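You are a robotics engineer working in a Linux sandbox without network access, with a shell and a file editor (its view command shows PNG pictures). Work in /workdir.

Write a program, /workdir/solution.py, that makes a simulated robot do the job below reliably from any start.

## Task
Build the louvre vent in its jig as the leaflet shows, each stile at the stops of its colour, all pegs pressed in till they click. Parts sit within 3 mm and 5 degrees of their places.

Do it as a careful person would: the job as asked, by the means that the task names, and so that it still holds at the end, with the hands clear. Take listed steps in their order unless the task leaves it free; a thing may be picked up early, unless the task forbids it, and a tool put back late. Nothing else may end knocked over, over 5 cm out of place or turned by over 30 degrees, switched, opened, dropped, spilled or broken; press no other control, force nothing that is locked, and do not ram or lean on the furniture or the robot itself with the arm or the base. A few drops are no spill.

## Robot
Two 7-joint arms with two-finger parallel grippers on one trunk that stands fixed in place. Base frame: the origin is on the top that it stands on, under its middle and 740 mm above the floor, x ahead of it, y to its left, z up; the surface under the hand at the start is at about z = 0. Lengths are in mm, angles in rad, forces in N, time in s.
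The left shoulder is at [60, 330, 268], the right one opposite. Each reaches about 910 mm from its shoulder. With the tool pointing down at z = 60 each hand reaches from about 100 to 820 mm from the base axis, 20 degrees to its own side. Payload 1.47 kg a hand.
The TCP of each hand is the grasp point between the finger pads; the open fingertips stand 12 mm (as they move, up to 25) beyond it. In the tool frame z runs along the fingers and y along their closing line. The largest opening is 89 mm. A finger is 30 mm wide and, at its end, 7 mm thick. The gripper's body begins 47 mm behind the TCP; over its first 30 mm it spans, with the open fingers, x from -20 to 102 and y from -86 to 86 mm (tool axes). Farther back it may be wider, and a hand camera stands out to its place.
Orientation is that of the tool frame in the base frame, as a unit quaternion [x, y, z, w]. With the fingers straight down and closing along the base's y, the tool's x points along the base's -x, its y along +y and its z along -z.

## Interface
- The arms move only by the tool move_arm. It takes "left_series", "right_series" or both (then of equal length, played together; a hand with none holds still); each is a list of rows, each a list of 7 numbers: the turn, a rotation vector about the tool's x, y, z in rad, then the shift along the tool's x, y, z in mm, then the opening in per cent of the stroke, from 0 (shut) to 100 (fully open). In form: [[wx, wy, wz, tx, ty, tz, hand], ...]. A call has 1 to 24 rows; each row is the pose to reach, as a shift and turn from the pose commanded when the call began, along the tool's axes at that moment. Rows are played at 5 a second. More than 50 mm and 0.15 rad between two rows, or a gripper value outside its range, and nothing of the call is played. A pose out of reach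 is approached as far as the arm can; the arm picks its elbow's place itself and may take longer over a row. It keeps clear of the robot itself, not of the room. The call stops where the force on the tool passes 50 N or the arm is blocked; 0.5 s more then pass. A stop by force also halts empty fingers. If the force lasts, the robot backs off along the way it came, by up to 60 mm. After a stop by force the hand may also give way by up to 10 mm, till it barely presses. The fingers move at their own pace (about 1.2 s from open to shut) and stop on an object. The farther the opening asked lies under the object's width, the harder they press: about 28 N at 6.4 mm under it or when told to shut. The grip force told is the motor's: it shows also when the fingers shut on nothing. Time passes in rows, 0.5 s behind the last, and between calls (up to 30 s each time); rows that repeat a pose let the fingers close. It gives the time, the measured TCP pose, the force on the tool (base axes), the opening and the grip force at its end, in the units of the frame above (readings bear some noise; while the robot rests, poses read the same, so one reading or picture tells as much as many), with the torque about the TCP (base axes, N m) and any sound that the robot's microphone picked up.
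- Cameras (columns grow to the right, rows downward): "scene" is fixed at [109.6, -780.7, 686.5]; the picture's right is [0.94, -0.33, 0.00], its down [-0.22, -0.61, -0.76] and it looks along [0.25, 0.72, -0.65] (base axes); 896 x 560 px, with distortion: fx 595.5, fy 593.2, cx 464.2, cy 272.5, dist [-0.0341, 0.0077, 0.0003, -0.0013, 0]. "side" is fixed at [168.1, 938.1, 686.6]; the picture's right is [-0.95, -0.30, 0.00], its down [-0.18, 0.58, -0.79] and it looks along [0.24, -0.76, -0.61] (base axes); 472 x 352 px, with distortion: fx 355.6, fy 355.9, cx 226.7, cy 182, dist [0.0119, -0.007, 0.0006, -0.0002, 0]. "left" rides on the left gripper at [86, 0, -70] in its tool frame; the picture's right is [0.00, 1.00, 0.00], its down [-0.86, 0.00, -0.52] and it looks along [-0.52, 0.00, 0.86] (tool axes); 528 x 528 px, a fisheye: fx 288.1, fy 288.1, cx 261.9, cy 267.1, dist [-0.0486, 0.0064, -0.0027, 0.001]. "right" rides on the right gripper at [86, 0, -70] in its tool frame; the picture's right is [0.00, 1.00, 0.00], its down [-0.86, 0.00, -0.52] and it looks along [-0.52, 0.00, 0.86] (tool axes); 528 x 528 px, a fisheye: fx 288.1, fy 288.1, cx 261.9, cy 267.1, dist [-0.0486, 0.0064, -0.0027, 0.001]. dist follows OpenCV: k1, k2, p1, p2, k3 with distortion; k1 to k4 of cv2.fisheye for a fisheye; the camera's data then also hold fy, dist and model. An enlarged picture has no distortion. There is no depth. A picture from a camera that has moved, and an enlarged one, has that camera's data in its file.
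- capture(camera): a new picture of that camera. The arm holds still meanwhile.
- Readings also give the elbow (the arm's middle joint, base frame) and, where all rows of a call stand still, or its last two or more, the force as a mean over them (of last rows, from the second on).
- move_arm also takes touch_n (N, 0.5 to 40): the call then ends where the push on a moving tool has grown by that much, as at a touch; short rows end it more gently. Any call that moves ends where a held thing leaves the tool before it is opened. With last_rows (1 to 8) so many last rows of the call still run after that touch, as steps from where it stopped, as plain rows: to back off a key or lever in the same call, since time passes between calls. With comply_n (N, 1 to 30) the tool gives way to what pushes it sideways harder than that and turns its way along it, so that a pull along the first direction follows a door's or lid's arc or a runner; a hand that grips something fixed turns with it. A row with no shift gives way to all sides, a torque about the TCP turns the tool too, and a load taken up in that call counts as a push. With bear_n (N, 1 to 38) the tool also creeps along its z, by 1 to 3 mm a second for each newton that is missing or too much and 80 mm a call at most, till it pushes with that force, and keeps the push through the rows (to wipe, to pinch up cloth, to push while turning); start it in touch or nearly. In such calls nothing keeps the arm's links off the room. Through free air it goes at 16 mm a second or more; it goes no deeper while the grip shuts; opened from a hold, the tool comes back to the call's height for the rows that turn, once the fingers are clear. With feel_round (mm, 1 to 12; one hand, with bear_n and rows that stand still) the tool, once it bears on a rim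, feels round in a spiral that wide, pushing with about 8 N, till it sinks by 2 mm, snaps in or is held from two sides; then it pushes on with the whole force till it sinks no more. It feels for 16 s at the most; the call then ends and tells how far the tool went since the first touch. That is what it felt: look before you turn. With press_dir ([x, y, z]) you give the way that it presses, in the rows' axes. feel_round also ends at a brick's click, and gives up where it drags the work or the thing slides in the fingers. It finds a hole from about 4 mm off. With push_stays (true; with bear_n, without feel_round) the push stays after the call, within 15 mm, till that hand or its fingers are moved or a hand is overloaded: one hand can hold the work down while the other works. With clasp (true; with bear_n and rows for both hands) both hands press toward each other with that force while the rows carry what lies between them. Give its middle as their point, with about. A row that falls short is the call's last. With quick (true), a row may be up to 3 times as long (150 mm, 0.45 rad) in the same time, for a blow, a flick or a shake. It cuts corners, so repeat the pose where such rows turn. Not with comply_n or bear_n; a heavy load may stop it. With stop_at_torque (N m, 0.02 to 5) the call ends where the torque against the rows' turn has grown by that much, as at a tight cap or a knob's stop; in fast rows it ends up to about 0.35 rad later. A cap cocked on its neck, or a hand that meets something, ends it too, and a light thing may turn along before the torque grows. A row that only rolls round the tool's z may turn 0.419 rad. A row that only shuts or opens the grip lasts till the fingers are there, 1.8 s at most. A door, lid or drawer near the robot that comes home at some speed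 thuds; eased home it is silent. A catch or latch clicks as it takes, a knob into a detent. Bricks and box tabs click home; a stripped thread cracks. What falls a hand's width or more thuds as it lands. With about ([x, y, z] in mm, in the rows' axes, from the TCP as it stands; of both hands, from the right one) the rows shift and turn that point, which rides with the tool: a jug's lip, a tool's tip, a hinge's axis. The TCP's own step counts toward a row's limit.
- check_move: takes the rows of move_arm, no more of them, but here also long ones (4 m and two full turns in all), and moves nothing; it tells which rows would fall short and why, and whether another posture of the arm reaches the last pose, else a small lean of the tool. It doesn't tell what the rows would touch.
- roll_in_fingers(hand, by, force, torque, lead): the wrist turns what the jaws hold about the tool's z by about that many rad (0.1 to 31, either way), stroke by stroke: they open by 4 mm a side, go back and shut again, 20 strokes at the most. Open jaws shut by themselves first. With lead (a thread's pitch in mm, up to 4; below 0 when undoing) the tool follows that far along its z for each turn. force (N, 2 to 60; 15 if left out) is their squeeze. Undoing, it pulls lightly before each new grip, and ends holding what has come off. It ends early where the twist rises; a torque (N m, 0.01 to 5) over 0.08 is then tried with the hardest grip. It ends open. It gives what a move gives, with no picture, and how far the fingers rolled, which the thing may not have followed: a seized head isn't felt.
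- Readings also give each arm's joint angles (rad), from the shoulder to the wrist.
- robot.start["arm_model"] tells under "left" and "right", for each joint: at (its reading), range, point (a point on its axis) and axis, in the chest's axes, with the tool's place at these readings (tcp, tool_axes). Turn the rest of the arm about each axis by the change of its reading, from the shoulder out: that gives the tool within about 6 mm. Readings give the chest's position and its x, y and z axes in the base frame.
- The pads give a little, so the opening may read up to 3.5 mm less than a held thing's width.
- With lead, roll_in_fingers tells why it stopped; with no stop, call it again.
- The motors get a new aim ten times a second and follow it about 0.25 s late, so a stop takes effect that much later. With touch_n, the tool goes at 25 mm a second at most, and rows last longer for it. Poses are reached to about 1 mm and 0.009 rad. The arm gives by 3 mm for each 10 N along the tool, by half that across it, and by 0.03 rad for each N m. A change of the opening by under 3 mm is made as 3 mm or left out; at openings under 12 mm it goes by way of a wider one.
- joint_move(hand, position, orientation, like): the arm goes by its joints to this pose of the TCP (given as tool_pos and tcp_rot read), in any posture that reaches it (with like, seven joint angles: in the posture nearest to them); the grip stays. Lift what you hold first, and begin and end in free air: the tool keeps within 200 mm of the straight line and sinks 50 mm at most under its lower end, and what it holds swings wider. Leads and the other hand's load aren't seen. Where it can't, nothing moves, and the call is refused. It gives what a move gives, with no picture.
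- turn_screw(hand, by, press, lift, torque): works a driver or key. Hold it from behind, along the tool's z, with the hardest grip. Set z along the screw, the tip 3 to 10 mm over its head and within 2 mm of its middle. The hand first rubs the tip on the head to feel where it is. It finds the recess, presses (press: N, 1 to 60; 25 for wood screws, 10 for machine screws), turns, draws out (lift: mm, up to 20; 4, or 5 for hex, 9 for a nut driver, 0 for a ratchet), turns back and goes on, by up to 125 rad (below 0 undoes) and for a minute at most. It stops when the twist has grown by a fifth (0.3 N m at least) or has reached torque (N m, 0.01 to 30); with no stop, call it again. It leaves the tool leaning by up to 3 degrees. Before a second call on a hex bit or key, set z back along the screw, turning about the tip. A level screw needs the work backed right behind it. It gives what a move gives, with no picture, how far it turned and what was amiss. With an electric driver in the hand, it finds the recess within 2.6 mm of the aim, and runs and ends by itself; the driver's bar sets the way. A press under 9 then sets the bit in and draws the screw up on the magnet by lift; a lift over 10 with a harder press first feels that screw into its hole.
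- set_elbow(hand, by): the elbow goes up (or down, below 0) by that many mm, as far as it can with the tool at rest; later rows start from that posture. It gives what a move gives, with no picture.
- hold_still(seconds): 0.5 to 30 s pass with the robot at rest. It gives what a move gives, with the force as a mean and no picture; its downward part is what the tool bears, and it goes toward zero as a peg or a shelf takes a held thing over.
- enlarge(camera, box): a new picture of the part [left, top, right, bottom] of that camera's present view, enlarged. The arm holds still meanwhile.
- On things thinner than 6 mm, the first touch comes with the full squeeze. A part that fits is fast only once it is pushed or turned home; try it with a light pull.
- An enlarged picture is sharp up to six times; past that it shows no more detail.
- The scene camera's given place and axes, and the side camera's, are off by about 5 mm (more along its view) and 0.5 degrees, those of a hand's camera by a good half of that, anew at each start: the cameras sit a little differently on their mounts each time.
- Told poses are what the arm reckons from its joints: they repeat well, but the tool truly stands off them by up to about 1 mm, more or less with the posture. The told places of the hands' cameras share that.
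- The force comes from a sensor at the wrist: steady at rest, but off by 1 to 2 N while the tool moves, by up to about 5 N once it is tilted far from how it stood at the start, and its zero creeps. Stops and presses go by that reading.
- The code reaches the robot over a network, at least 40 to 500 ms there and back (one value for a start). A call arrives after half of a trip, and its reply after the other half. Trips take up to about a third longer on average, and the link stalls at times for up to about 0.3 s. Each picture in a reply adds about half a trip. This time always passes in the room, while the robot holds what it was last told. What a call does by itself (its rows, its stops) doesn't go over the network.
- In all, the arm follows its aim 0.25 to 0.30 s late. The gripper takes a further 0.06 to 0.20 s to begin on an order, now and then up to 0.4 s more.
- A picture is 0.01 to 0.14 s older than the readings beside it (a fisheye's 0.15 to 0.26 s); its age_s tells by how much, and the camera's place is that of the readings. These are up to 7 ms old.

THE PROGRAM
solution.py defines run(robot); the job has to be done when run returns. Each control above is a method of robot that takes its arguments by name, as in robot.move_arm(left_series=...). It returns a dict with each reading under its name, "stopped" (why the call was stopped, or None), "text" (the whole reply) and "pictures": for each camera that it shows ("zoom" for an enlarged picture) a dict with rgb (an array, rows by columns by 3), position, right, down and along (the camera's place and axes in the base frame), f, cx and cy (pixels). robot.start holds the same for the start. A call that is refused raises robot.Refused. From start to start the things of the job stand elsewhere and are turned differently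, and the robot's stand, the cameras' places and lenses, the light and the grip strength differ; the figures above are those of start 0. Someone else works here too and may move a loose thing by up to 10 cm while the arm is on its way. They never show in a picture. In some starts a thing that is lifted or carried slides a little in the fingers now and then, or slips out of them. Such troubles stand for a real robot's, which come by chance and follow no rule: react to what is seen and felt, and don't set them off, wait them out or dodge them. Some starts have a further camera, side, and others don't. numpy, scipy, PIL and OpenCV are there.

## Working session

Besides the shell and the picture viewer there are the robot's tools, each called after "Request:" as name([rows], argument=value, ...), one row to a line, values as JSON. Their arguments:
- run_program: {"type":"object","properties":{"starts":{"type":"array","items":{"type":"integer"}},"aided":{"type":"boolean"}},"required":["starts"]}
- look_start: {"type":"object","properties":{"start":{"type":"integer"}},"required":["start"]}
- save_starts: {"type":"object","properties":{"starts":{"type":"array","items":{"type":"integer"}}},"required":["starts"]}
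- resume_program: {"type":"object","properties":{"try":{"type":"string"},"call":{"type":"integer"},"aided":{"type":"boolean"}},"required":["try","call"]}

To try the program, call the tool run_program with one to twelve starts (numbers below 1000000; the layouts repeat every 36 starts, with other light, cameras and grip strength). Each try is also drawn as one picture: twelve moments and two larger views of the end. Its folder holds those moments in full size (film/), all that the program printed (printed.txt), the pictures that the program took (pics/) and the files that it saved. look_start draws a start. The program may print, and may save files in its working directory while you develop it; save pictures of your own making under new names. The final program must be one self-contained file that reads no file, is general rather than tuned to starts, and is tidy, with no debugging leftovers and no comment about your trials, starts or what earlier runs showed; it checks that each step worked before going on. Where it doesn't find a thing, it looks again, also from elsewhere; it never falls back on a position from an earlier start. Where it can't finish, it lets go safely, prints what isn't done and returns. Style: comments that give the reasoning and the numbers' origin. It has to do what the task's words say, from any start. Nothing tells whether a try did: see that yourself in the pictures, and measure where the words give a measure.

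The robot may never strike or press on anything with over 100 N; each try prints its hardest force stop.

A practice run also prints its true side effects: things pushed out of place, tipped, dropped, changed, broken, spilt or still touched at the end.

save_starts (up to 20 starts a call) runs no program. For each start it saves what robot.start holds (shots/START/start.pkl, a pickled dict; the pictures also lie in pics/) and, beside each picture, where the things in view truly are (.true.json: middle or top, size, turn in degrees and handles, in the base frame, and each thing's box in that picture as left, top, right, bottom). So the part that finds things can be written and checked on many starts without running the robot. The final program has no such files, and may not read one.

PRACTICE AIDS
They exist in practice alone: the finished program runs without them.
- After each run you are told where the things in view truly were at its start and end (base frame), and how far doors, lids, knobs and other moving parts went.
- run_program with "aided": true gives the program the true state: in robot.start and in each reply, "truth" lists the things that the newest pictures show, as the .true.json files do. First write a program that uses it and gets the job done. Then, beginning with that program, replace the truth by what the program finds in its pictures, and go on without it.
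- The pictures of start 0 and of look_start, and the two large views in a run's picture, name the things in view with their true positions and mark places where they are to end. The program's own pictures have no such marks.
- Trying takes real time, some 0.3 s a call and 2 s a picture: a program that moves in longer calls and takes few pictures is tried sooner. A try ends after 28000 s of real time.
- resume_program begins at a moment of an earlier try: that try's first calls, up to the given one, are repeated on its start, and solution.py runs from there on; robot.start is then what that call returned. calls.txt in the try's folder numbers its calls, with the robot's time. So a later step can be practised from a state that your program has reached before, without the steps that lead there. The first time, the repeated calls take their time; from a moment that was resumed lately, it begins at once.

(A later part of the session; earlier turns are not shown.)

```bash
cd /workdir && sed -n 340,680p src/g_steps.py
```

```text
        """Places on the bare bench where the thing can lie, and from which it can go to its seat,
        the best first. A peg stays as it lay; a long part turns by a quarter at most."""
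        shape, rest = thing.shape, np.eye(4)
        if isinstance(shape, Peg):
            propped = abs(taken[2, 2]) > 0.25       # more than a button peg slants on the bare bench
            rest = turn(np.cross(taken[:3, 2], taken[:3, 2] * (1, 1, 0)) * propped) @ pose(rotation=taken[:3, :3])
        elif shape is SLAT or face[2] < 0:
            rest = turn(EX, np.pi / 2 * (face[1] or 1))
        rest = shift(*-apply(rest, shape.middle)[:2], -shape.lowest(rest)) @ rest
        grips = plainest(fitting_grips(Thing(shape, rest)) or bar_grips(shape, upward(rest)))
        holds = grips if isinstance(shape, Peg) else plainest(bar_grips(shape, face))       # to lay it down with
        others = [one for other in self.things if other is not thing for one in other.solids()]
        others += [(pose(end), np.zeros(3)) for end in self.dead_ends]
        spots = np.array([flat(x, y, 0, yaw) @ rest for x, y, yaw in itertools.product(
            range(-200, 121, 40), range(-440, 441, 20), np.arange(8) * np.pi / 4)])
        outlines = np.array([apply(spot, shape.body(20)) for spot in spots])
        clear = np.minimum(distances(outlines.reshape(-1, 3), others).reshape(len(spots), -1).min(1), 45)
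        seats, options, places = turns_of(shape, self.seat), [], []
        seating = [(min(10, *(self.awkward(arm, seat @ grip.tool, grip.width + 6, thing) for seat in seats)), arm, grip)
                   for arm, grip in itertools.product(self.arms, grips)]
        for place, margin in zip(spots[clear > 8], clear[clear > 8]):
            costs = [cost + arm.strain(place @ grip.tool) for cost, arm, grip in seating]
            cost = min(costs) + apart(place, thing.place) / 100 - margin / 10
            options.append((cost, len(options), place, seating[np.argmin(costs)][2]))
        for cost, _, place, grip in sorted(options):
            if (cost < np.inf
                    and sum((place[1, 3] > 0) == (other[1, 3] > 0) for other in places) < 12        # some for each arm
                    and sum(apart(place, other) < 30 for other in places) < 5
                    and any(self.awkward(arm, tipped(shape, place, face) @ hold.tool, hold.width + 7, thing) < 8
                            for arm, hold in itertools.product(self.both, holds))
                    and self.room(place @ grip.tool, grip.opening, thing) > 8):
                places.append(place)
        return places

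    def let_go(self, arm):
        thing = arm.load
        thing.place = arm.tool @ inv(arm.grip)
        arm.load = None
        arm.set_gap(arm.width + 7)
        arm.move(arm.aimed @ shift(z=-25), stride=12)

    def lay_down(self, arm, place, hover=35):
        """Set the load down by touch, so that it comes to rest at place."""
        thing, release = arm.load, tipped(arm.load.shape, place, face_of(arm.grip))
        self.travel(arm, shift(z=hover) @ release @ arm.grip)
        arm.move(shift(z=-2) @ release @ arm.grip, stride=5, touch_n=5)
        self.let_go(arm)
        thing.place = place
        if release is not place:
            self.lose(thing)        # where it toppled to has to be seen

    def move_clear(self, thing):
        """Lay a thing somewhere better, if no hand can grip it as its seat needs. False if that fails too."""
        shape = thing.shape
        if isinstance(shape, Peg):
            holds = [] if thing.on_end else [(EZ, rescue_grips(thing))]
        else:
            holds = [(face, bar_grips(shape, face, (1, 0.65, 0.4))) for face in thing.faces]
        for face, grips in holds:
            places = self.free_places(thing, thing.place, face)
            releases = [tipped(shape, place, face) for place in places]
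            choice = places and self.plan(thing, grips, releases, relay=True)
            if choice:
                arm, grip, release = choice
                self.take(thing, arm, grip)
                self.lay_down(arm, next(place for place, other in zip(places, releases) if other is release))
                if thing not in self.things:
                    raise Gone(f"the {shape.name} had to be turned over")
                return True
        return False

    def ways_out(self, thing):
        """Straight ways over the bench that make room for a hand round a thing, the best first.
        A peg only follows along its axis; across it, it soon rolls out from under the fingertips."""
        axis, body = thing.place[:3, :3] @ thing.shape.axis, apply(thing.place, thing.shape.body(8.0))
        across = unit(np.cross(axis, EZ))
        reach = np.abs((body - thing.middle) @ across).max() + 4
        fingers = [(thing.middle + a * axis + b * out * across) * (1, 1, 0) + z * EZ        # tips and knuckles
                   for a in (-15, 0, 15) for b in (-1, 1) for out, z in ((reach, 3), (reach + 46, 62))]
        wrist = thing.middle + np.outer(range(150, 301, 25), EZ)
        light = [other for other in self.things if not other.fixed or other.shape is RACK]
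        solids, fast = self.solids(thing), self.solids(*light)

        def free(way, boxes):
            sunk = [(distances(body + part * way, boxes) < -1.5).sum() for part in np.linspace(0, 1, 12)]
            return max(sunk) <= sunk[0] + 1

        ways = []
        for sixteenths, far in itertools.product(range(16), (18, 28, 45, 70, 100, 140, 180)):
            if isinstance(thing.shape, Peg) and sixteenths % 8 != 4 and (sixteenths % 8 or far > 18):
                continue
            heading = apply(turn(EZ, sixteenths * np.pi / 8), across)
            way = far * heading
            if any(np.linalg.norm(thing.middle + way - end) < 10 for end in self.dead_ends):
                continue
            if free(way, fast) and free(way - 14 * heading, solids):        # it may nudge light things
                room = min(distances(fingers + way, solids).min(), distances(wrist + way, solids).min() - 45,
                           self.back - 60 - (thing.middle + way)[0], 15)
                ways.append((far / 20 - room, len(ways), way))
        return [way for _, _, way in sorted(ways)]

    def drag_clear(self, thing):
        """Where no grip fits round a thing, the shut fingertips bear on it and draw it into the open."""
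        for way in self.ways_out(thing)[:6] if abs(thing.place[2, :3] @ thing.shape.axis) < 0.6 else ():
            if thing.shape is BUTTON_PEG and unit(way) @ thing.place[:3, 2] < -0.5:
                # Toward its tip they would slide down its shaft, so they rather push its head.
                behind = apply(thing.place, thing.shape.length * EZ) - 19 * unit(way)
                self.shove(thing, (*behind[:2], thing.shape.lowest(thing.place, 12) + 4), way + 8 * unit(way))
            choice = self.plan(thing, bearing_grips(thing, way), [pose(way) @ thing.place], relay=True)
            if choice:
                arm, grip, _ = choice
                self.dead_ends.append(thing.middle + way)       # if this does not help, another way is tried
                self.approach(thing, arm, grip)
                tool = thing.place @ grip.tool
                if not arm.move(tool @ shift(z=-20), shift(z=-6) @ tool, stride=8, touch_n=3):
                    arm.move(arm.aimed, pose(way) @ arm.aimed, stride=np.linalg.norm(way) / 20, bear_n=4)
                    thing.place = pose(way) @ thing.place
                note("drag", way, to_six(inv(tool) @ arm.tool), arm.force)
                arm.move(arm.aimed @ shift(z=-50), stride=12)
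                self.lose(thing)
                raise Gone(f"the {thing.shape.name} had to be drawn into the open")

    def tip_over(self, peg):
        """A button may land on its head. The shut fingertips then brush it over, toward the most room."""
        ways = [apply(turn(EZ, k * np.pi / 4), (50, 0, 0)) for k in range(8)]
        for way in sorted(ways, key=lambda way: -distances((peg.middle + 0.6 * way)[None], self.solids(peg))[0]):
            self.shove(peg, peg.middle - way / 2, way)

    def shove(self, peg, start, way):
        """The shut fingertips come down beside a peg, at start, and go this way; if a hand can do that."""
        grips = [Grip(inv(peg.place) @ tool, 0, 0, 6 * abs(lean))
                 for across, lean in itertools.product((0, np.pi / 2), (0, -0.25, 0.25, -0.5, 0.5))
                 for tool in fingers_at(start, np.arctan2(way[1], way[0]) + across, lean, 0)
                 if distances(apply(inv(tool) @ peg.place, peg.shape.skin), hand_boxes(1)).min() > 1]
        choice = self.plan(peg, grips, [pose(way) @ peg.place], relay=True)
        if choice:
            arm, grip, _ = choice
            self.approach(peg, arm, grip)
            tool = peg.place @ grip.tool
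            arm.move(shift(z=25) @ tool, tool, pose(way) @ tool, stride=6, touch_n=5)
            arm.move(arm.aimed @ shift(z=-50), stride=12)
            self.lose(peg)
            raise Gone(f"the {peg.shape.name} had to be pushed into a better place")

    def set_down(self, arm):
        """Put the load down just as it is held, on the nearest bare bench that the hand gets to."""
        thing, load = arm.load, arm.load.shape.solids(inv(arm.grip))
        level = thing.shape.lowest(arm.aimed @ inv(arm.grip))
        high, low = shift(z=max(0, 100 - level)) @ arm.aimed, shift(z=20 - level) @ arm.aimed
        for aside in sorted(itertools.product(range(-300, 301, 50), repeat=2), key=np.linalg.norm):
            way = [high, shift(*aside) @ high, shift(*aside) @ low]
            rooms = (self.room(tool, arm.gap + 7, thing, load) for tool in arm.between(way, 30, 0.3)[::-1])
            if abs(way[-1][1, 3]) < 440 and all(room > 12 for room in rooms) and arm.can_follow(way):
                arm.sweep(*way)
                break
        arm.move(shift(z=-3 - thing.shape.lowest(arm.tool @ inv(arm.grip))) @ arm.aimed, stride=5, touch_n=4)
        self.let_go(arm)
        self.lose(thing)

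    def unload(self):
        """Get the hands empty after a trouble."""
        for arm in self.both:
            thing = arm.load
            if thing and arm.gap < arm.width - 3:
                thing.place, arm.load = arm.tool @ inv(arm.grip), None
                self.lose(thing, arm.taken_from)
                arm.move(arm.aimed @ shift(z=-40), stride=12)
            elif thing and isinstance(thing.shape, Peg) and arm.taken_from[2, 2] > 0.9:
                self.lay_down(arm, arm.taken_from)      # back into its hole: on the bench it would roll
            elif thing:
                arm.move(shift(z=50) @ arm.aimed)
                places = self.free_places(thing, arm.taken_from, face_of(arm.grip))
                releases = [tipped(thing.shape, place, face_of(arm.grip)) for place in places]
                release = self.seat_for(arm, thing, arm.grip, arm.width, releases)
                for place in (place for place, other in zip(places, releases) if other is release):
                    with contextlib.suppress(Trouble):
                        self.lay_down(arm, place, 60)
                if arm.load:
                    self.set_down(arm)

    # ----- Putting

    def vent(self):
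        """The jig and all that is built into it so far, as one shape."""
        vent = Shape("vent")
        for thing in self.things:
            if thing.fixed and thing.shape not in (POST, LEAFLET, RACK):
                vent.add(apply(thing.place, thing.shape.points), thing.shape.tangents @ thing.place[:3, :3].T)
                vent.boxes += thing.solids()
        return vent

    def sight(self, view, others):
        """Where the vent appears in this view. The arm's own errors change with its posture."""
        return fit([view], self.vent(), np.eye(4), [0.003, 0.003, 0.004, 1.2, 1.2, 1.2], 2.5, others)[0]

    def hold_over(self, arm, hover, holder=None, doubt=False):
        """Hold the load at hover, and see how it sits in the fingers and where the vent is."""
        thing = arm.load
        self.travel(arm, hover @ arm.grip @ shift(SLAT_ASIDE * (thing.shape is SLAT)))
        thing.place = arm.tool @ inv(arm.grip)
        # A peg is seen enlarged, together with the wood round its hole.
        view = arm.look(apply(thing.place, lattice(box(-14, 14, -14, 14, -10, thing.shape.length + 6), 1e4))
                        if holder else None)
        # Between the pads a thing can slide, and swivel about their closing line.
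        spread = in_axes_of(inv(arm.grip), (0.01, 0.06, 0.003), (3, 0.7, 2))
        slips = [shift(x, 0, z) for x, z in ((0, 0), (5, 0), (-5, 0), (0, 4), (0, -4), (0, 8), (10, 0), (-10, 0))]
        slips += [turn(EY, angle) for angle in (0.1, -0.1, 0.2, -0.2)]
        guesses = [arm.tool @ slip @ inv(arm.grip) for slip in slips]
        if thing.shape is CORNER_PEG and arm.taken_from[2, 2] > 0.9 and not doubt:
            # It hangs plumb, as it stood. That is better known than the picture could tell.
            spread = in_axes_of(inv(arm.grip), (0.01, 0.008, 0.003), (3, 0.7, 2))
        edge_on = thing.shape is SLAT and arm.width < 20
        if edge_on:     # only a slide lengthwise would show, and that faintly; its weight does not pull it that way
            spread = np.array([0.01, 0, 0.003, 3 if doubt else 0.1, 0.4, 0.3])
            guesses = [thing.place @ shift(x) for x in ((0, 4, -4, 8, -8) if doubt else (0,))]
        place, share = best_fit([view], thing.shape, guesses, spread, 3.0, enough=0.7)
        if holder and share < 0.45:     # a short head may also sit cocked between the pads
            head, closing = shift(z=thing.shape.length - 7), arm.grip[:3, 1]
            guesses = [thing.place @ head @ pose(aside * closing) @ turn(np.cross(closing, EZ), cock) @ inv(head)
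                       for cock in (0, 0.05, -0.05, 0.1, -0.1, 0.15, -0.15) for aside in (0, 1.5, -1.5)]
            place, share = best_fit([view], thing.shape, [place, *guesses], spread, 3.0, enough=0.7)
        note("held", share, to_six(inv(thing.place) @ place))
        if share < (0.3 if edge_on else 0.4 if isinstance(thing.shape, Peg) else 0.5):
            show(view, [thing], "held")
            raise Trouble(f"the {thing.shape.name} is not in the fingers as it was")
        thing.place, arm.grip = place, inv(place) @ arm.tool
        seen = self.sight(view, thing.solids(0.5))
        if holder:
            guesses = swung(seen @ holder.place, 0.028) if holder.shape is BEAD else [seen @ holder.place]
            place, share = best_fit([view], holder.shape, guesses, [0.001, 0.001, 0.01, 1, 1, 0.2], 1.5,
                                    thing.solids(0.5) + self.solids(holder, thing, seen=seen), enough=0.62)
            note("holder", share, to_six(inv(seen @ holder.place) @ place))
            if share < 0.35 and self.failed.total() < 2:        # after that, the look from above decides
                raise Trouble(f"the {holder.shape.name} is not where it was seen")
            seen = place @ inv(holder.place)
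        show(view, [thing, Thing(self.vent(), seen)], "held")
        return seen

    def inspect(self, arm, thing, seat):
        """Measure a part that was let go, against the vent. Returns how far it is off its seat.
        Slats are as pale as the wood round them, so fewer of their edges show."""
        # The camera is moved off the plane of a slat, to see one of its faces.
        self.travel(arm, shift(z=45 * (thing.shape is SLAT)) @ arm.aimed @ shift(z=-35), FULL_GAP)
        view, shape = arm.look(), thing.shape
        seen = self.sight(view, thing.solids(0.5))
        tilt, rise = (0.004, 0.4) if shape is BEAD else (0.02, 2)       # a bead lies flat on its stile
        place, share = fit([view], shape, seen @ seat, [tilt, tilt, 0.02, 2, 2, rise], 3.0,
                           self.solids(thing, seen=seen))
        show(view, [Thing(shape, place), Thing(self.vent(), seen)], "inspect")
        thing.place = inv(seen) @ place
        note("inspect", shape.name, share, to_six(inv(seat) @ thing.place), thing.off(seat))
        return thing.off(seat) if share > (0.33 if shape is SLAT else 0.55) else np.inf

    def pegs_in(self, part):
        pegs = self.all(BUTTON_PEG if part.shape is BEAD else CORNER_PEG)
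        return [peg for peg in pegs if peg.standing and distances(peg.middle[None], part.solids())[0] < 12]

    def draw_out(self, peg):
        """Take a peg that is in a part's way back to a free hole of the block."""
        holes = [block.place @ shift(x, 18 if peg.shape is CORNER_PEG else -18, BLOCK_FLOOR)
                 for block, x in itertools.product(self.all(BLOCK), BLOCK_HOLES)]
        for hole in holes:
            choice = (all(apart(hole, other.place) > 10 for other in self.things)
                      and self.plan(peg, standing_grips(peg), turns_of(peg.shape, hole)))
            if choice:
                arm, grip, hole = choice
                peg.fixed = False
                self.grasp(peg, arm, grip)
                # Pulled straight, it would lift the frame. Twisted to and fro, it lets the frame sink off it.
                arm.move(*[peg.place @ flat(0, 0, k, 0.6 * (-1) ** k) @ arm.grip for k in range(15)])
                arm.move(shift(z=30) @ arm.aimed, stride=12)
                return self.lay_down(arm, hole)
        raise Trouble(f"no hand can take the {peg.shape.name} out of the way")

    def still_in(self, part, seat):
        """Until a peg has clicked in a part, it may get moved, and pegs that snap home shake a bead until
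        both its own are in. So a part is looked at from above before anything is built on it."""
        shape, pegged = part.shape, any(peg.clicked for peg in self.pegs_in(part))
        arm = (shape is BEAD or not pegged) and self.look_over(seat[:3, 3], 260)
        if not arm:
            return True
        view = arm.look(apply(seat, shape.body(1e4) * 1.3))
        seen = self.sight(view, part.solids(4))
        guesses = swung(seen @ seat, 0.04) if shape is BEAD else [seen @ seat]
        place, share = best_fit([view], shape, guesses, [0, 0, 0.02, 2, 2, 0], 2.0, self.solids(part, seen=seen), 0.65)
        note("still", shape.name, share, to_six(inv(seen @ seat) @ place), to_six(inv(seat) @ part.place))
        show(view, [Thing(shape, place), Thing(self.vent(), seen)], "still")
        if shape is not BEAD:       # the stops hold it, and it was measured better from nearby
            return share > 0.56     # half of its edges may be mimicked by what lies under and beside it
        # A bare stile has the outline of a bead, but it shows its tag.
        stile = min(self.all(RED_STILE) + self.all(BLUE_STILE), key=lambda stile: apart(stile.place, seat))
        there = share > 0.5 and self.colour_mark(view, stile) < 0.4
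        if there:
            part.place = inv(seen) @ place
        return pegged or (there and part.off(seat) < 4)

    def lay_in(self, shape, seat, hover, *way):
        """Bring a long part into its seat, unless it lies there already. Returns the part. hover is the
        pose in which it is looked at, and way are its poses as it goes in, all in the seat's frame."""
        self.seat = seat
        for part in self.all(shape, True):
            if apart(part.place, seat) < 40:
                if self.still_in(part, seat):
                    return part
                print(f"The {shape.name} has left its seat.")
                self.lose(part)
        self.find_lost()
        for peg in self.pegs_in(Thing(shape, seat)):        # it is put in anew when its turn to be pressed comes
            self.draw_out(peg)
        arm, goal = self.fetch(shape, seat)
        thing, spin = arm.load, inv(seat) @ goal

        def height():
            return (inv(into) @ arm.tool @ inv(held))[2, 3]

        for _ in range(3):
            into = self.hold_over(arm, seat @ hover @ spin) @ seat
            held = spin @ arm.grip
            arm.move(into @ hover @ held, into @ way[0] @ held)
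            arm.move(*[into @ step @ held for step in way], stride=4, touch_n=14)
            note("in", to_six(inv(into) @ arm.tool @ inv(held)), arm.force)
            if 6.5 < height() < 10:     # it rubbed on its way in, and the hand has given way to that
                arm.move(shift(z=-2.5 - height()) @ arm.aimed, stride=4, touch_n=14)
                note("in2", to_six(inv(into) @ arm.tool @ inv(held)), arm.force)
            if height() <= 6.5:         # past all chamfers, it drops the rest of the way
                break
            arm.move(into @ shift(z=hover[2, 3]) @ held, stride=8)
        else:
            raise Trouble(f"the {shape.name} does not go into its seat")
        self.let_go(arm)
        if self.inspect(arm, thing, goal) > 3.2:
            self.lose(thing)
            raise Gone(f"the {shape.name} is not fully in its seat")
        thing.fixed = True
        return thing

    def put_stile(self, shape):
        """The stops' chamfers lead it in."""
        seat = flat(STILE_X if shape is BLUE_STILE else -STILE_X, 0, PLATE, -np.pi / 2)
        return self.lay_in(shape, seat, shift(z=22), shift(z=14), shift(z=-2.5))
```

```bash
cd /workdir && sed -n 680,975p src/g_steps.py; cat src/h_run.py
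```

```text
    def put_slat(self, k):
        """A slat has 1 mm of play each way, no more than the arm's own errors.

        So it goes in tipped: one end into its groove's mouth, along to that groove's floor, then
        the other end. A groove's lower wall reaches 9 mm further out than its upper one, and there
        the slat is let down onto that wall. It then slides under the upper wall's sharp lip by its
        own weight. If it were pushed down, friction at one end could wedge it like a drawer.
        """
        stiles = [self.all(shape)[0] if self.all(SLAT, True) else self.put_stile(shape)
                  for shape in (RED_STILE, BLUE_STILE)]
        ends = [apply(stile.place, (k * GROOVE_PITCH + GROOVE_MOUTH, 0, 40)) for stile in stiles]
        mouth = pose((ends[0] + ends[1]) / 2) @ turn(EZ, np.arctan2(*(ends[1] - ends[0])[1::-1]))
        seat = mouth @ turn(EX, np.pi / 4) @ shift(z=22 - GROOVE_LENGTH)
        arm, goal = self.fetch(SLAT, seat)
        slat, spin = arm.load, pose(rotation=(inv(seat) @ goal)[:3, :3])

        def follow(steps, **how):
            """Steps are along the slat, off the groove's middle, out of the seat, and a tip."""
            return arm.move(*[into @ shift(x, y, z) @ turn(EY, tip) @ held for x, y, z, tip in steps], **how)

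        for tries in range(3):
            short = 46.5 + tries        # the upper lip is met at 45 mm from the seat, and that may be what stopped it
            entry = [(-1.5, 2.3, 50.5, 0.05), (1.5, 2.3, 50.5, 0.05), (1.5, 2.3, short, 0), (0.3, 2.3, short, 0)]
            if arm.width < 20:      # half way to the next mouths, with its lowest edge at the stiles' tops
                between = mouth @ shift(y=GROOVE_PITCH / 2) @ turn(EX, np.pi / 4) @ shift(0, 3.7, 21.7)
                self.feel_depth(arm, between @ spin)
            into = self.hold_over(arm, seat @ shift(-1.5, 2.3, 68) @ spin, doubt=tries > 0) @ seat
            held = spin @ arm.grip
            follow([(-1.5, 2.3, 68, 0), (-1.5, 2.3, 61, 0.05)])
            # In the mouths it hangs free. An end that stands on a stile pushes back with 3 N and more.
            hanging = arm.force
            entered = (follow(np.repeat(entry, 2, axis=0), stride=4, touch_n=14)
                       and np.linalg.norm(arm.force - hanging) < 2.7)
            note("in", to_six(inv(into) @ arm.tool @ inv(held)), arm.force, entered)
            if entered and (arm.width < 20 or follow([(0, -2, 46.5, 0)] * 3 + [(0, -2, 41, 0), (0, -0.5, SHALLOW, 0)],
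                                                     stride=4, touch_n=20)):
                break
            follow([(0, 2.3, 68, 0)], stride=8)
        else:
            raise Trouble("the slat does not go into its grooves")
        if arm.width < 20:
            # Opened by twice 2.3 mm, the lower pad lines up with the lower wall, and bears the slat.
            arm.load = None
            arm.set_gap(12.6)
            arm.move(into @ shift(0.3, 2.3, 18) @ held, stride=4, touch_n=6)
            arm.move(into @ shift(0.3, 1, 46) @ held, opening=15, stride=12)
        else:
            self.let_go(arm)
        slat.place = seat
        arm = self.push_home(slat)
        if self.inspect(arm, slat, seat) > 8:       # what was felt may have been something else
            self.lose(slat)
            self.find_lost()
            slat = next((slat for slat in self.all(SLAT, False) if apart(slat.place, seat) < 9
                         and abs(slat.place[:3, 1] @ seat[:3, 1]) > 0.98), None)
            if slat is None:
                raise Gone("the slat is not in its grooves")
        slat.place, slat.fixed, slat.views = seat, True, []     # the grooves place it better than a picture does

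    def feel_depth(self, arm, place):
        """A slat slides in the fingers, and the camera cannot tell how deep. So it is stood on both
        stiles, which also levels it. It slants by 45 degrees there."""
        tool = place @ arm.grip
        self.travel(arm, shift(z=16) @ tool)
        for force in (10, 18):
            touched = not arm.move(shift(z=-12) @ tool, stride=2.5, touch_n=force)
            rise = arm.tool[2, 3] - tool[2, 3]
            note("depth", rise * 2 ** 0.5, touched, arm.force)
            arm.move(shift(z=rise + 12) @ tool, stride=6)
            if rise < 2.5:      # or it may still stand on one end only
                break
        if not touched:
            raise Trouble("the slat is not in the fingers as it was")
        arm.grip = shift(z=rise * 2 ** 0.5) @ arm.grip

    def push_home(self, slat):
        """Feel for a slat's upper edge with the shut fingertips, and push it home if it hangs.
        Returns the arm that did so."""
        grips = [Grip(tool, 0, 0, 0) for tool in fingers_at((0, 0, 22), 0, 0, 0)]
        choice = self.plan(slat, grips, [slat.place])
        if choice:
            arm, home = choice[0], slat.place @ choice[1].tool
            self.travel(arm, home @ shift(z=-55))       # beyond it, even if it has not slid down at all
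            arm.set_gap(0)
            touched = not arm.move(home @ shift(z=5), stride=5, touch_n=3)
            note("touch", to_six(inv(home) @ arm.tool), arm.force)
            if touched and (inv(home) @ arm.tool)[2, 3] < -3:
                arm.move(home @ shift(z=5), stride=3, touch_n=10)
                note("push", to_six(inv(home) @ arm.tool), arm.force)
            short = -(inv(home) @ arm.tool)[2, 3]
            arm.move(home @ shift(z=-35), stride=12)
        if not choice or not touched or short > 3:
            self.lose(slat)
            raise Gone("the slat is not fully in its grooves")
        return arm

    def put_rail(self, side):
        """Tipped, so that one shoulder drops between the stiles and then guides the other."""
        out = 1.5 * side
        way = [shift(x, y * out, z) @ turn(EY, tip) for x, y, z, tip in (
            (-4, 1, 40, 0.08), (-4, 1, 32, 0.08), (-4, 1, 21, 0.08), (2, 1, 21, 0.08), (2, 1, 16, 0.02),
            (1, 0.5, 10, 0), (0, 0, 4, 0), (0, 0, -2.5, 0))]
        return self.lay_in(RAIL, shift(0, RAIL_Y * side, PLATE), *way)

    def put_bead(self, stile):
        seat = flat(*stile.place[:2, 3], FRAME_TOP, yaw_of(stile.place))
        return self.lay_in(BEAD, seat, shift(z=10), shift(z=5), shift(z=-1.5))

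    def put_peg(self, shape, stile, mouth):
        """Push a peg through its holder and into the tight part of the stile's hole, which lies
        straight under mouth. Let go any higher, it would rattle there and might jump out."""
        holder = self.put_bead(stile) if shape is BUTTON_PEG else self.put_rail(np.sign(mouth[1, 3]))
        arm, turned = self.fetch(shape, mouth @ shift(z=-10))
        peg, clicks = arm.load, arm.clicks
        upper = min((pose(hole, turned[:3, :3]) for hole in apply(holder.place, holder.shape.holes)),
                    key=lambda hole: apart(hole, mouth))

        def sunk():
            return -(inv(hole) @ arm.tool @ inv(arm.grip))[2, 3]

        def dab(spot, height, stride):
            """Rubbed over the wood, the tip would swivel in the fingers. So it only comes straight down."""
            arm.move(pose((*spot[:2, 3], height), spot[:3, :3]) @ arm.grip)
            arm.move(spot @ shift(z=-min(free + 1, PEG_DEPTH[shape] - 6)) @ arm.grip, stride=stride, touch_n=6)
            note("in", free, to_six(inv(hole) @ arm.tool @ inv(arm.grip)), arm.force, (spot - hole)[:3, 3])

        def feel_for(level, limit, offsets):
            """Try round about while the tip stands at this level. Returns the hole as it was felt:
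            the camera errs along its line of sight, and the wood's true height tells how far."""
            error, felt = np.inf, hole
            for offset in offsets:
                if level - 5 < sunk() < limit:
                    error = min(error, sunk() - level)
                    felt = pose(offset + error * ray / -ray[2]) @ hole
                    arm.move(shift(z=2.5) @ arm.tool)
                    dab(felt, hole[2, 3] - sunk(), 1.5)
            return felt

        for again in range(3):
            hole = self.hold_over(arm, upper @ shift(z=8), holder, doubt=again > 0) @ upper
            if not again:       # a search may drag the holder along, but the stile's hole stays
                lower = (hole + mouth - upper)[:3, 3]
            below = (lower - hole[:3, 3]) * (1, 1, 0)
            ray, free = hole[:3, 3] - apply(arm.tool, CAMERA_AT), free_length(arm.grip, arm.gap)
            enough = min(PEG_THROUGH[shape] + 2, free - 1.5)
            # The tip's bevel finds a hole from 1.3 to 1.7 mm off. So the first try lies between the
            # two holes, and the others lie about that far apart.
            ring = [np.zeros(3)] + [apply(turn(EZ, k * np.pi / 3), 1.8 * unit(ray * (1, 1, 0)))
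                                    for k in (0, 3, 1, 4, 2, 5)]
            swing = [far * holder.place[:3, 1] for far in (0, 1.8, -1.8, 3.6, -3.6)]
            pinned = shape is BUTTON_PEG and any(other.fixed for other in self.pegs_in(holder))
            dab(pose(unit(below) * min(0.7, np.linalg.norm(below) / 2)) @ hole, hole[2, 3] + 3, 3)
            hole = feel_for(0, 5, ring)
            # The last try brings the holder back to where it lay.
            feel_for(PEG_THROUGH[shape], enough, [below + offset for offset in (swing if pinned else ring)] + ring[:1])
            # A peg that sticks in a rail would lift it if it were drawn out. Let go, it stands up and slides on.
            if sunk() >= (enough if shape is BUTTON_PEG else 8):
                break
            arm.move(shift(z=8 + sunk()) @ arm.tool, stride=8)
        else:
            raise Trouble(f"the {shape.name} does not go into its hole")
        depth = sunk()
        arm.move(arm.tool)      # takes the push off
        self.let_go(arm)
        peg.place = turned @ shift(z=10 - depth)
        peg.fixed, peg.clicked = True, arm.clicks > clicks
        show(self.look_at(arm, peg), [peg], "freed")

    def ease_in(self, peg):
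        """Take a peg whose tip stands beside the lower hole, and feel round for that hole."""
        choice = self.plan(peg, standing_grips(peg), [peg.place])
        if choice is None:
            raise Trouble(f"no hand can grip the {peg.shape.name}")
        arm, grip, _ = choice
        self.grasp(peg, arm, grip)
        clicks = arm.clicks
        arm.move(*[arm.aimed] * 3, bear_n=12, feel_round=3)
        note("eased", arm.force, arm.clicks - clicks)
        self.let_go(arm)
        peg.clicked = arm.clicks > clicks

    def press_peg(self, shape, stile, mouth):
        """Press a peg with the shut fingertips until it clicks."""
        seat, self.seat = mouth @ shift(z=-PEG_DEPTH[shape]), mouth @ shift(z=-10)
        peg = next((peg for peg in self.all(shape, True) if apart(peg.place, seat) < 30), None)
        if peg and self.failed.total() % 3 == 2 and peg.place[2, 3] - seat[2, 3] > 12:
            peg.fixed = False       # easing has not brought it into the tight part: it is put anew
        if not (peg and peg.fixed):
            self.put_peg(shape, stile, mouth)
            peg = min(self.all(shape, True), key=lambda peg: apart(peg.place, seat))
        elif self.failed:
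            self.ease_in(peg)
        if peg.clicked:
            return
        choice = self.plan(peg, pressing_grips(peg), [seat])
        if choice is None:
            raise Trouble(f"no hand can press the {shape.name}")
        arm, grip, _ = choice
        home = shift(z=seat[2, 3] - peg.place[2, 3]) @ peg.place @ grip.tool
        clicks = arm.clicks
        clear = shift(z=max(26, peg.place[2, 3] - seat[2, 3] + 10)) @ home
        self.travel(arm, clear, 0)
        arm.move(shift(z=-3) @ home, stride=5, touch_n=3)
        note("touch", to_six(inv(home) @ arm.tool), arm.force)
        proud = arm.tool[2, 3] - home[2, 3]
        for force in (22, 30, 38):      # in steps: the more is missing, the harder the peg comes home
            # A peg that stands beside the stile's hole is 14 mm proud or more. A push would only throw it out.
            if arm.clicks == clicks and -2 < proud < 13.6 + self.failed.total() / 3:
                arm.move(*[arm.aimed] * 10, bear_n=force, comply_n=1)
                note("press", to_six(inv(home) @ arm.tool), arm.force, arm.clicks - clicks)
                proud = arm.tool[2, 3] - home[2, 3]
        arm.move(clear)
        peg.place, peg.clicked = shift(z=max(proud, 0) + seat[2, 3] - peg.place[2, 3]) @ peg.place, arm.clicks > clicks
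        if proud < -2 and not peg.clicked:
            self.lose(peg)
            raise Gone(f"the {shape.name} is not in its hole")
        if not peg.clicked:
            raise Trouble(f"the {shape.name} did not click")

    # ----- The job

    def attempt(self, name, step):
        """Try a step until it works. What has failed is shunned in the next try."""
        self.failed.clear()
        self.dead_ends.clear()
        fresh, began = True, max(arm.clock for arm in self.both)
        for _ in range(20):
            if max(arm.clock for arm in self.both) > began + 1800:      # a step takes a minute or two
                raise Stuck("half an hour of trying has not helped")
            try:
                self.unload()
                for arm in self.arms:
                    if arm.wound or not fresh:
                        self.freshen(arm)
                fresh = True
                return step()
            except Gone as trouble:
                print(f"{name}: {trouble}")
            except (Trouble, self.both[0].robot.Refused) as trouble:
                print(f"{name}: {trouble}")
                self.failed[self.choice or (None, 0)] += 1
                fresh = self.failed.total() % 2
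        raise Stuck("it failed twenty times")

    def find_parts(self):
        """All of the kit, before any of it is touched: each part is also in the way of the others."""
        self.survey([RED_STILE, BLUE_STILE, RAIL], (0, -300), 380, 6)
        self.survey([SLAT, BLOCK, BEAD], (-40, 330), 360, 6)
        slats = self.all(SLAT)
        if slats:       # they stand in one row, 120 mm long; what lies far from it only looks like a slat
            row = max(([other for other in slats if apart(other.place, slat.place) < 135] for slat in slats), key=len)
            self.things = [thing for thing in self.things if thing.shape not in (RACK, SLAT)] + row
            middle = np.mean([slat.middle[:2] for slat in row], 0)
            self.things.append(Thing(RACK, flat(*middle, 0, yaw_of(row[0].place)), True))
        self.search_block()
        self.survey([BUTTON_PEG], self.all(BLOCK)[0].middle if self.all(BLOCK) else (0, 300), 300, 5)

    def steps(self):
        """The leaflet's steps in their order, each with its name."""
        yield "find the jig", self.find_jig
        yield "calibrate the cameras", self.calibrate_arms
        yield "find the leaflet", self.find_leaflet
        yield "find the parts", self.find_parts
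        for shape in (RED_STILE, BLUE_STILE):
            yield shape.name, functools.partial(self.put_stile, shape)
        for k in range(-2, 3):
            yield f"slat {k + 3}", functools.partial(self.put_slat, k)
        for side in (-1, 1):
            yield "rail", functools.partial(self.put_rail, side)
        stiles = self.all(RED_STILE) + self.all(BLUE_STILE)
        for step, x, stile in itertools.product((self.put_peg, self.press_peg), (RAIL_Y, -RAIL_Y), stiles):
            yield "corner peg", functools.partial(step, CORNER_PEG, stile, pose(apply(stile.place, (x, 0, 40))))
        for stile in stiles:
            yield "cover bead", functools.partial(self.put_bead, stile)
        # A button peg holds by its last millimetres only, so each is pressed before the next is fetched.
        for stile, x, step in itertools.product(stiles, (-BUTTON_Y, BUTTON_Y), (self.put_peg, self.press_peg)):
            yield "button peg", functools.partial(step, BUTTON_PEG, stile, pose(apply(stile.place, (x, 0, 52))))

    def finish(self):
        """Leave nothing in the fingers, and take the hands out of the way."""
        failures = (Trouble, Stuck, self.both[0].robot.Refused)
        with contextlib.suppress(*failures):
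            self.unload()
        for arm in self.both:
            with contextlib.suppress(*failures):
                if arm.load:
                    self.set_down(arm)
            arm.load = None
            with contextlib.suppress(*failures):
                self.park(arm)


def run(robot):
    job = Job(robot)
    try:
        for name, step in job.steps():
            job.attempt(name, step)
        print("The vent is built.")
    except Stuck as trouble:
        print(f"Not done: '{name}' and all steps after it, because {trouble}.")
    finally:
        job.finish()
```

```bash
cd /workdir && grep -n "hand_boxes\|heights\[" src/*.py && cat src/d_find.py && cat dev/job.py && cat dev/sub.py
```

```text
src/b0_shape.py:335:def hand_boxes(gap):
src/b0_shape.py:351:    return np.vstack([lattice(one, 1e4) for one in hand_boxes(gap)[:2]])
src/e_arm.py:232:        fingers = [(self.tool @ middle, half + 1.0) for middle, half in hand_boxes(self.gap)[:7]]
src/f_bench.py:112:        boxes = [*hand_boxes(gap), *load]
src/f_bench.py:117:        if heights[:4].min() < min(0, but.shape.lowest(but.place) if but else 0) - 1:
src/f_bench.py:119:        room = min(60, heights[4:].min(), self.back - (middles + spans)[:, 0].max())
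src/g_steps.py:105:                and distances(apply(inv(tools[0]), peg.skin), hand_boxes(width + spare)).min() > 1):
src/g_steps.py:129:                and distances(apply(inv(tool) @ thing.place, shape.skin), hand_boxes(1)).min() > -1):
src/g_steps.py:473:                 if distances(apply(inv(tool) @ peg.place, peg.shape.skin), hand_boxes(1)).min() > 1]

# ---------------------------------------------------------------------------------------------
# Finding: a picture is laid flat at the height of a part's top, and searched for that top
# ---------------------------------------------------------------------------------------------

def bench_tint(rgb):
    """A first guess at the bench's colour in a picture from above it: the darker third of the middle."""
    pixels = np.asarray(rgb, float)[40:280, 100:430].reshape(-1, 3)
    return np.median(pixels[pixels.sum(1) <= np.percentile(pixels.sum(1), 35)], axis=0)


def ramp(values, zero, one):
    return np.clip((values - zero) / (one - zero), 0, 1)


def upward(place):
    """Which of a thing's own axes, with its sign, is nearest to pointing up."""
    k = np.abs(place[2, :3]).argmax()
    return np.eye(3)[k] * np.sign(place[2, k])


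class Plan:
    """What a view shows of the level z around a point, as a map of edges and colours."""

    BEARINGS = 12

    def __init__(self, view, centre, radius, z, grain):
        self.z, self.grain, self.eye, self.centre = z, grain, view.eye, np.array([*centre[:2], 0.0])
        ticks = np.arange(-radius, radius, grain)
        self.corner = np.array(centre[:2], float) - radius
        x, y = np.meshgrid(ticks + centre[0], ticks + centre[1], indexing="ij")
        points = np.stack([x, y, 0 * x + z], -1)
        self.seen = view.sees(points)
        fine = view.focal[0] * grain / max(view.eye[2] - z, 50)      # picture pixels to a cell
        self.rgb = view.sample(cv2.GaussianBlur(view.rgb, (0, 0), max(0.4 * fine, 0.3)), view.pixels(points))
        self.colours = self.colour_maps(view.tint)

    def colour_maps(self, tint):
        """How well each cell has each colour. Ratios to the bench's take out the camera's cast."""
        red, green, blue = np.moveaxis(np.log((cv2.GaussianBlur(self.rgb, (0, 0), 0.8) + 2) / tint), -1, 0)
        warm, yellow, light = red - green, green - blue, (red + green + blue) / 3

        def disc(size):
            return cv2.getStructuringElement(cv2.MORPH_ELLIPSE, (int(size / self.grain) | 1,) * 2)

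        floor = np.percentile(light[self.seen], 20) if self.seen.any() else 0
        # The bench's own brightness near each cell: a mean over the cells that are about as dark.
        bench = (self.seen & (np.abs(light - floor) < 0.35)).astype(np.float32)
        total, weight = (cv2.GaussianBlur(values, (0, 0), 20 / self.grain) for values in (light * bench, bench))
        shade = (total + 0.01 * floor) / (weight + 0.01) - light
        maps = {
            "red": ramp(warm, 0.4, 0.6),
            "blue": ramp(yellow, -0.25, -0.45),
            "brown": ramp(warm, 0.09, 0.17) * ramp(warm, 0.6, 0.45) * ramp(yellow, 0.0, 0.08),
            "tan": ramp(warm, 0.13, 0.07) * ramp(yellow, -0.02, 0.05) * ramp(light - floor, 0.2, 0.45),
            "pale": ramp(warm, 0.3, 0.22) * ramp(yellow, 0.04, 0.13) * ramp(light - floor, 0.4, 0.7),
            "white": ramp(yellow, 0.06, 0.0) * ramp(yellow, -0.4, -0.3) * ramp(light - floor, 0.3, 0.6),
            "bench": ramp(light - floor, 0.45, 0.3),
            "dark": ramp(cv2.morphologyEx(light, cv2.MORPH_BLACKHAT, disc(16)), 0.1, 0.3),
            # A black peg has a highlight along its middle, so its flanks and shadow count for it.
            "black": cv2.dilate(ramp(shade, 0.03, 0.2) * ramp(warm, 0.2, 0.1) * ramp(yellow, -0.45, -0.3), disc(12)),
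        }
        return {name: (values * self.seen).astype(np.float32) for name, values in maps.items()}

    def edge_maps(self):
        """For each bearing of an edge's normal, how strong such an edge is in or next to a cell."""
        log = cv2.GaussianBlur(np.log(self.rgb + 25), (0, 0), 0.8)
        dx, dy = np.gradient(log, axis=(0, 1))
        xx, xy, yy = (dx * dx).sum(-1), (dx * dy).sum(-1), (dy * dy).sum(-1)
        inner = ndimage.binary_erosion(self.seen, iterations=3)
        maps = []
        for angle in np.arange(self.BEARINGS) * np.pi / self.BEARINGS:
            power = np.maximum((xx - yy) * np.cos(2 * angle) + 2 * xy * np.sin(2 * angle), 0)
            strength = (power / (power + 0.06 ** 2) * inner).astype(np.float32)
            maps.append(cv2.GaussianBlur(cv2.dilate(strength, np.ones((2, 2))), (0, 0), 0.8))
        return maps

    def cast(self, points, eye):
        """Where points appear on this level."""
        return eye + (points - eye) * (self.z - eye[2]) / (points - eye)[..., 2:]

    def cells(self, points):
        return np.round((points[..., :2] - self.corner) / self.grain).astype(int)

    def outline(self, shape, place):
        """The shape's edges near this level, as the eye would see them in the middle of the plan:
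        where they fall on the level, and the bearings of their normals."""
        points, tangents = shape.edges(apply(inv(place), self.eye - self.centre))
        ends = apply(place, np.array([points, points + tangents]))
        ends = ends[:, (np.abs(ends[0, :, 2] - self.z) < 9.5) & (np.abs(ends[1, :, 2] - ends[0, :, 2]) < 0.8)]
        points, ahead = self.cast(ends[:, ::max(1, ends.shape[1] // 70)], self.eye - self.centre)
        normals = np.arctan2(*(ahead - points).T[1::-1]) + np.pi / 2
        return points, np.round(normals / np.pi * self.BEARINGS).astype(int) % self.BEARINGS

    def patches(self, shape, place):
        """The shape's patches that lie near this level, or would if it were not tilted."""
        if isinstance(shape, Peg) and place[2, 2] > 0.9:
            return [(shape.colour, apply(place, [shape.length * EZ]))]
        above = apply(place, shape.middle)[2] - self.z
        return [(colour, apply(place, spots)) for colour, spots in shape.patches
                if abs(above + (spots.mean(0) - shape.middle) @ upward(place)) < 12]

    def search(self, shape, rest, yaw_step):
        """Places of a shape that lies as in the pose rest but for x, y and yaw, the likeliest first."""
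        patches = [(colour, spots[::1 + len(spots) // 8]) for colour, spots in self.patches(shape, rest)]
        size, pad = len(self.seen), int((shape.radius + 40) / self.grain)
        edges = [np.pad(values, pad) for values in self.edge_maps()]
        colours = {colour: np.pad(self.colours[colour], pad) for colour, _ in patches}

        def mean_over(maps, spots):
            total = np.zeros((size, size), np.float32)
            for values, (i, j) in zip(maps, np.round(spots[:, :2] / self.grain).astype(int) + pad):
                total += values[i:i + size, j:j + size]
            return total / max(len(spots), 1)

        best, best_yaw = np.zeros((size, size), np.float32), np.zeros((size, size))
        upright = shape.symmetric and abs(rest[2, 2]) > 0.9
        for yaw in np.arange(0, 2 * np.pi if not upright else yaw_step if isinstance(shape, Peg) else np.pi, yaw_step):
            spin = turn(EZ, yaw)
            points, bearings = self.outline(shape, spin @ rest)
            score = mean_over([edges[k] for k in bearings], points)
            score *= 0.1 + sum(mean_over(itertools.repeat(colours[colour]), apply(spin, spots))
                               for colour, spots in patches) / max(len(patches), 1)
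            best_yaw[score > best] = yaw
            best = np.maximum(best, score)
        body = shape.body(2.0)
        while best.max() > 0.12:
            i, j = np.unravel_index(best.argmax(), best.shape)
            place = flat(*(self.corner + self.grain * np.array([i, j])), 0, best_yaw[i, j]) @ rest
            yield place
            for a, b in np.unique(np.vstack([self.cells(apply(place, body)), (i, j)]), axis=0):
                best[max(a - 2, 0):max(a + 3, 0), max(b - 2, 0):max(b + 3, 0)] = 0

    def looks_like(self, shape, place, over=min):
        """How well the patches that are in sight have their colours: the worst of them, 0 to 1."""
        patches, marks = self.patches(shape, place), []
        for colour, spots in patches:
            i, j = np.clip(self.cells(self.cast(spots, self.eye)), 0, len(self.seen) - 1).T
            if self.seen[i, j].mean() > 0.5:
                marks.append(self.colours[colour][i, j][self.seen[i, j]].mean())
        return over(marks) if len(marks) > 0.45 * len(patches) else 0.0

import sys; sys.path.insert(0,'/workdir/dev')
from off import *
class Fake:
    class Refused(Exception): pass
    def check_move(self,**k): return dict(text='ok')
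def load(path):
    st=pickle.load(open(glob.glob(path)[0],'rb')); r=Fake()
    r.start=dict(st['start'], text='', pictures={s: dict(p, rgb=np.zeros((528, 528, 3), np.uint8) + 60) for s, p in zip(('right', 'left'), st['first'])})
    job=Job(r); job.back,job.arms=st['back'],[a for a in job.both if a.side in st['working']]
    for arm,d in zip(job.both,st['arms']):
        vars(arm).update(d)
        if arm.side==st['active']: job.active=arm
    for name,d in st['things']:
        t=Thing(SH[name],None); vars(t).update(d); job.things.append(t)
    job.use=lambda arm:None; job.freshen=lambda arm:None
    return job
def sub(f,*pairs):
    f=f if f[0]=='/' else '/workdir/'+f
    s=open(f).read()
    for a,b in zip(pairs[::2],pairs[1::2]):
        assert s.count(a)==1,(f,a,s.count(a)); s=s.replace(a,b)
    open(f,'w').write(s)
```

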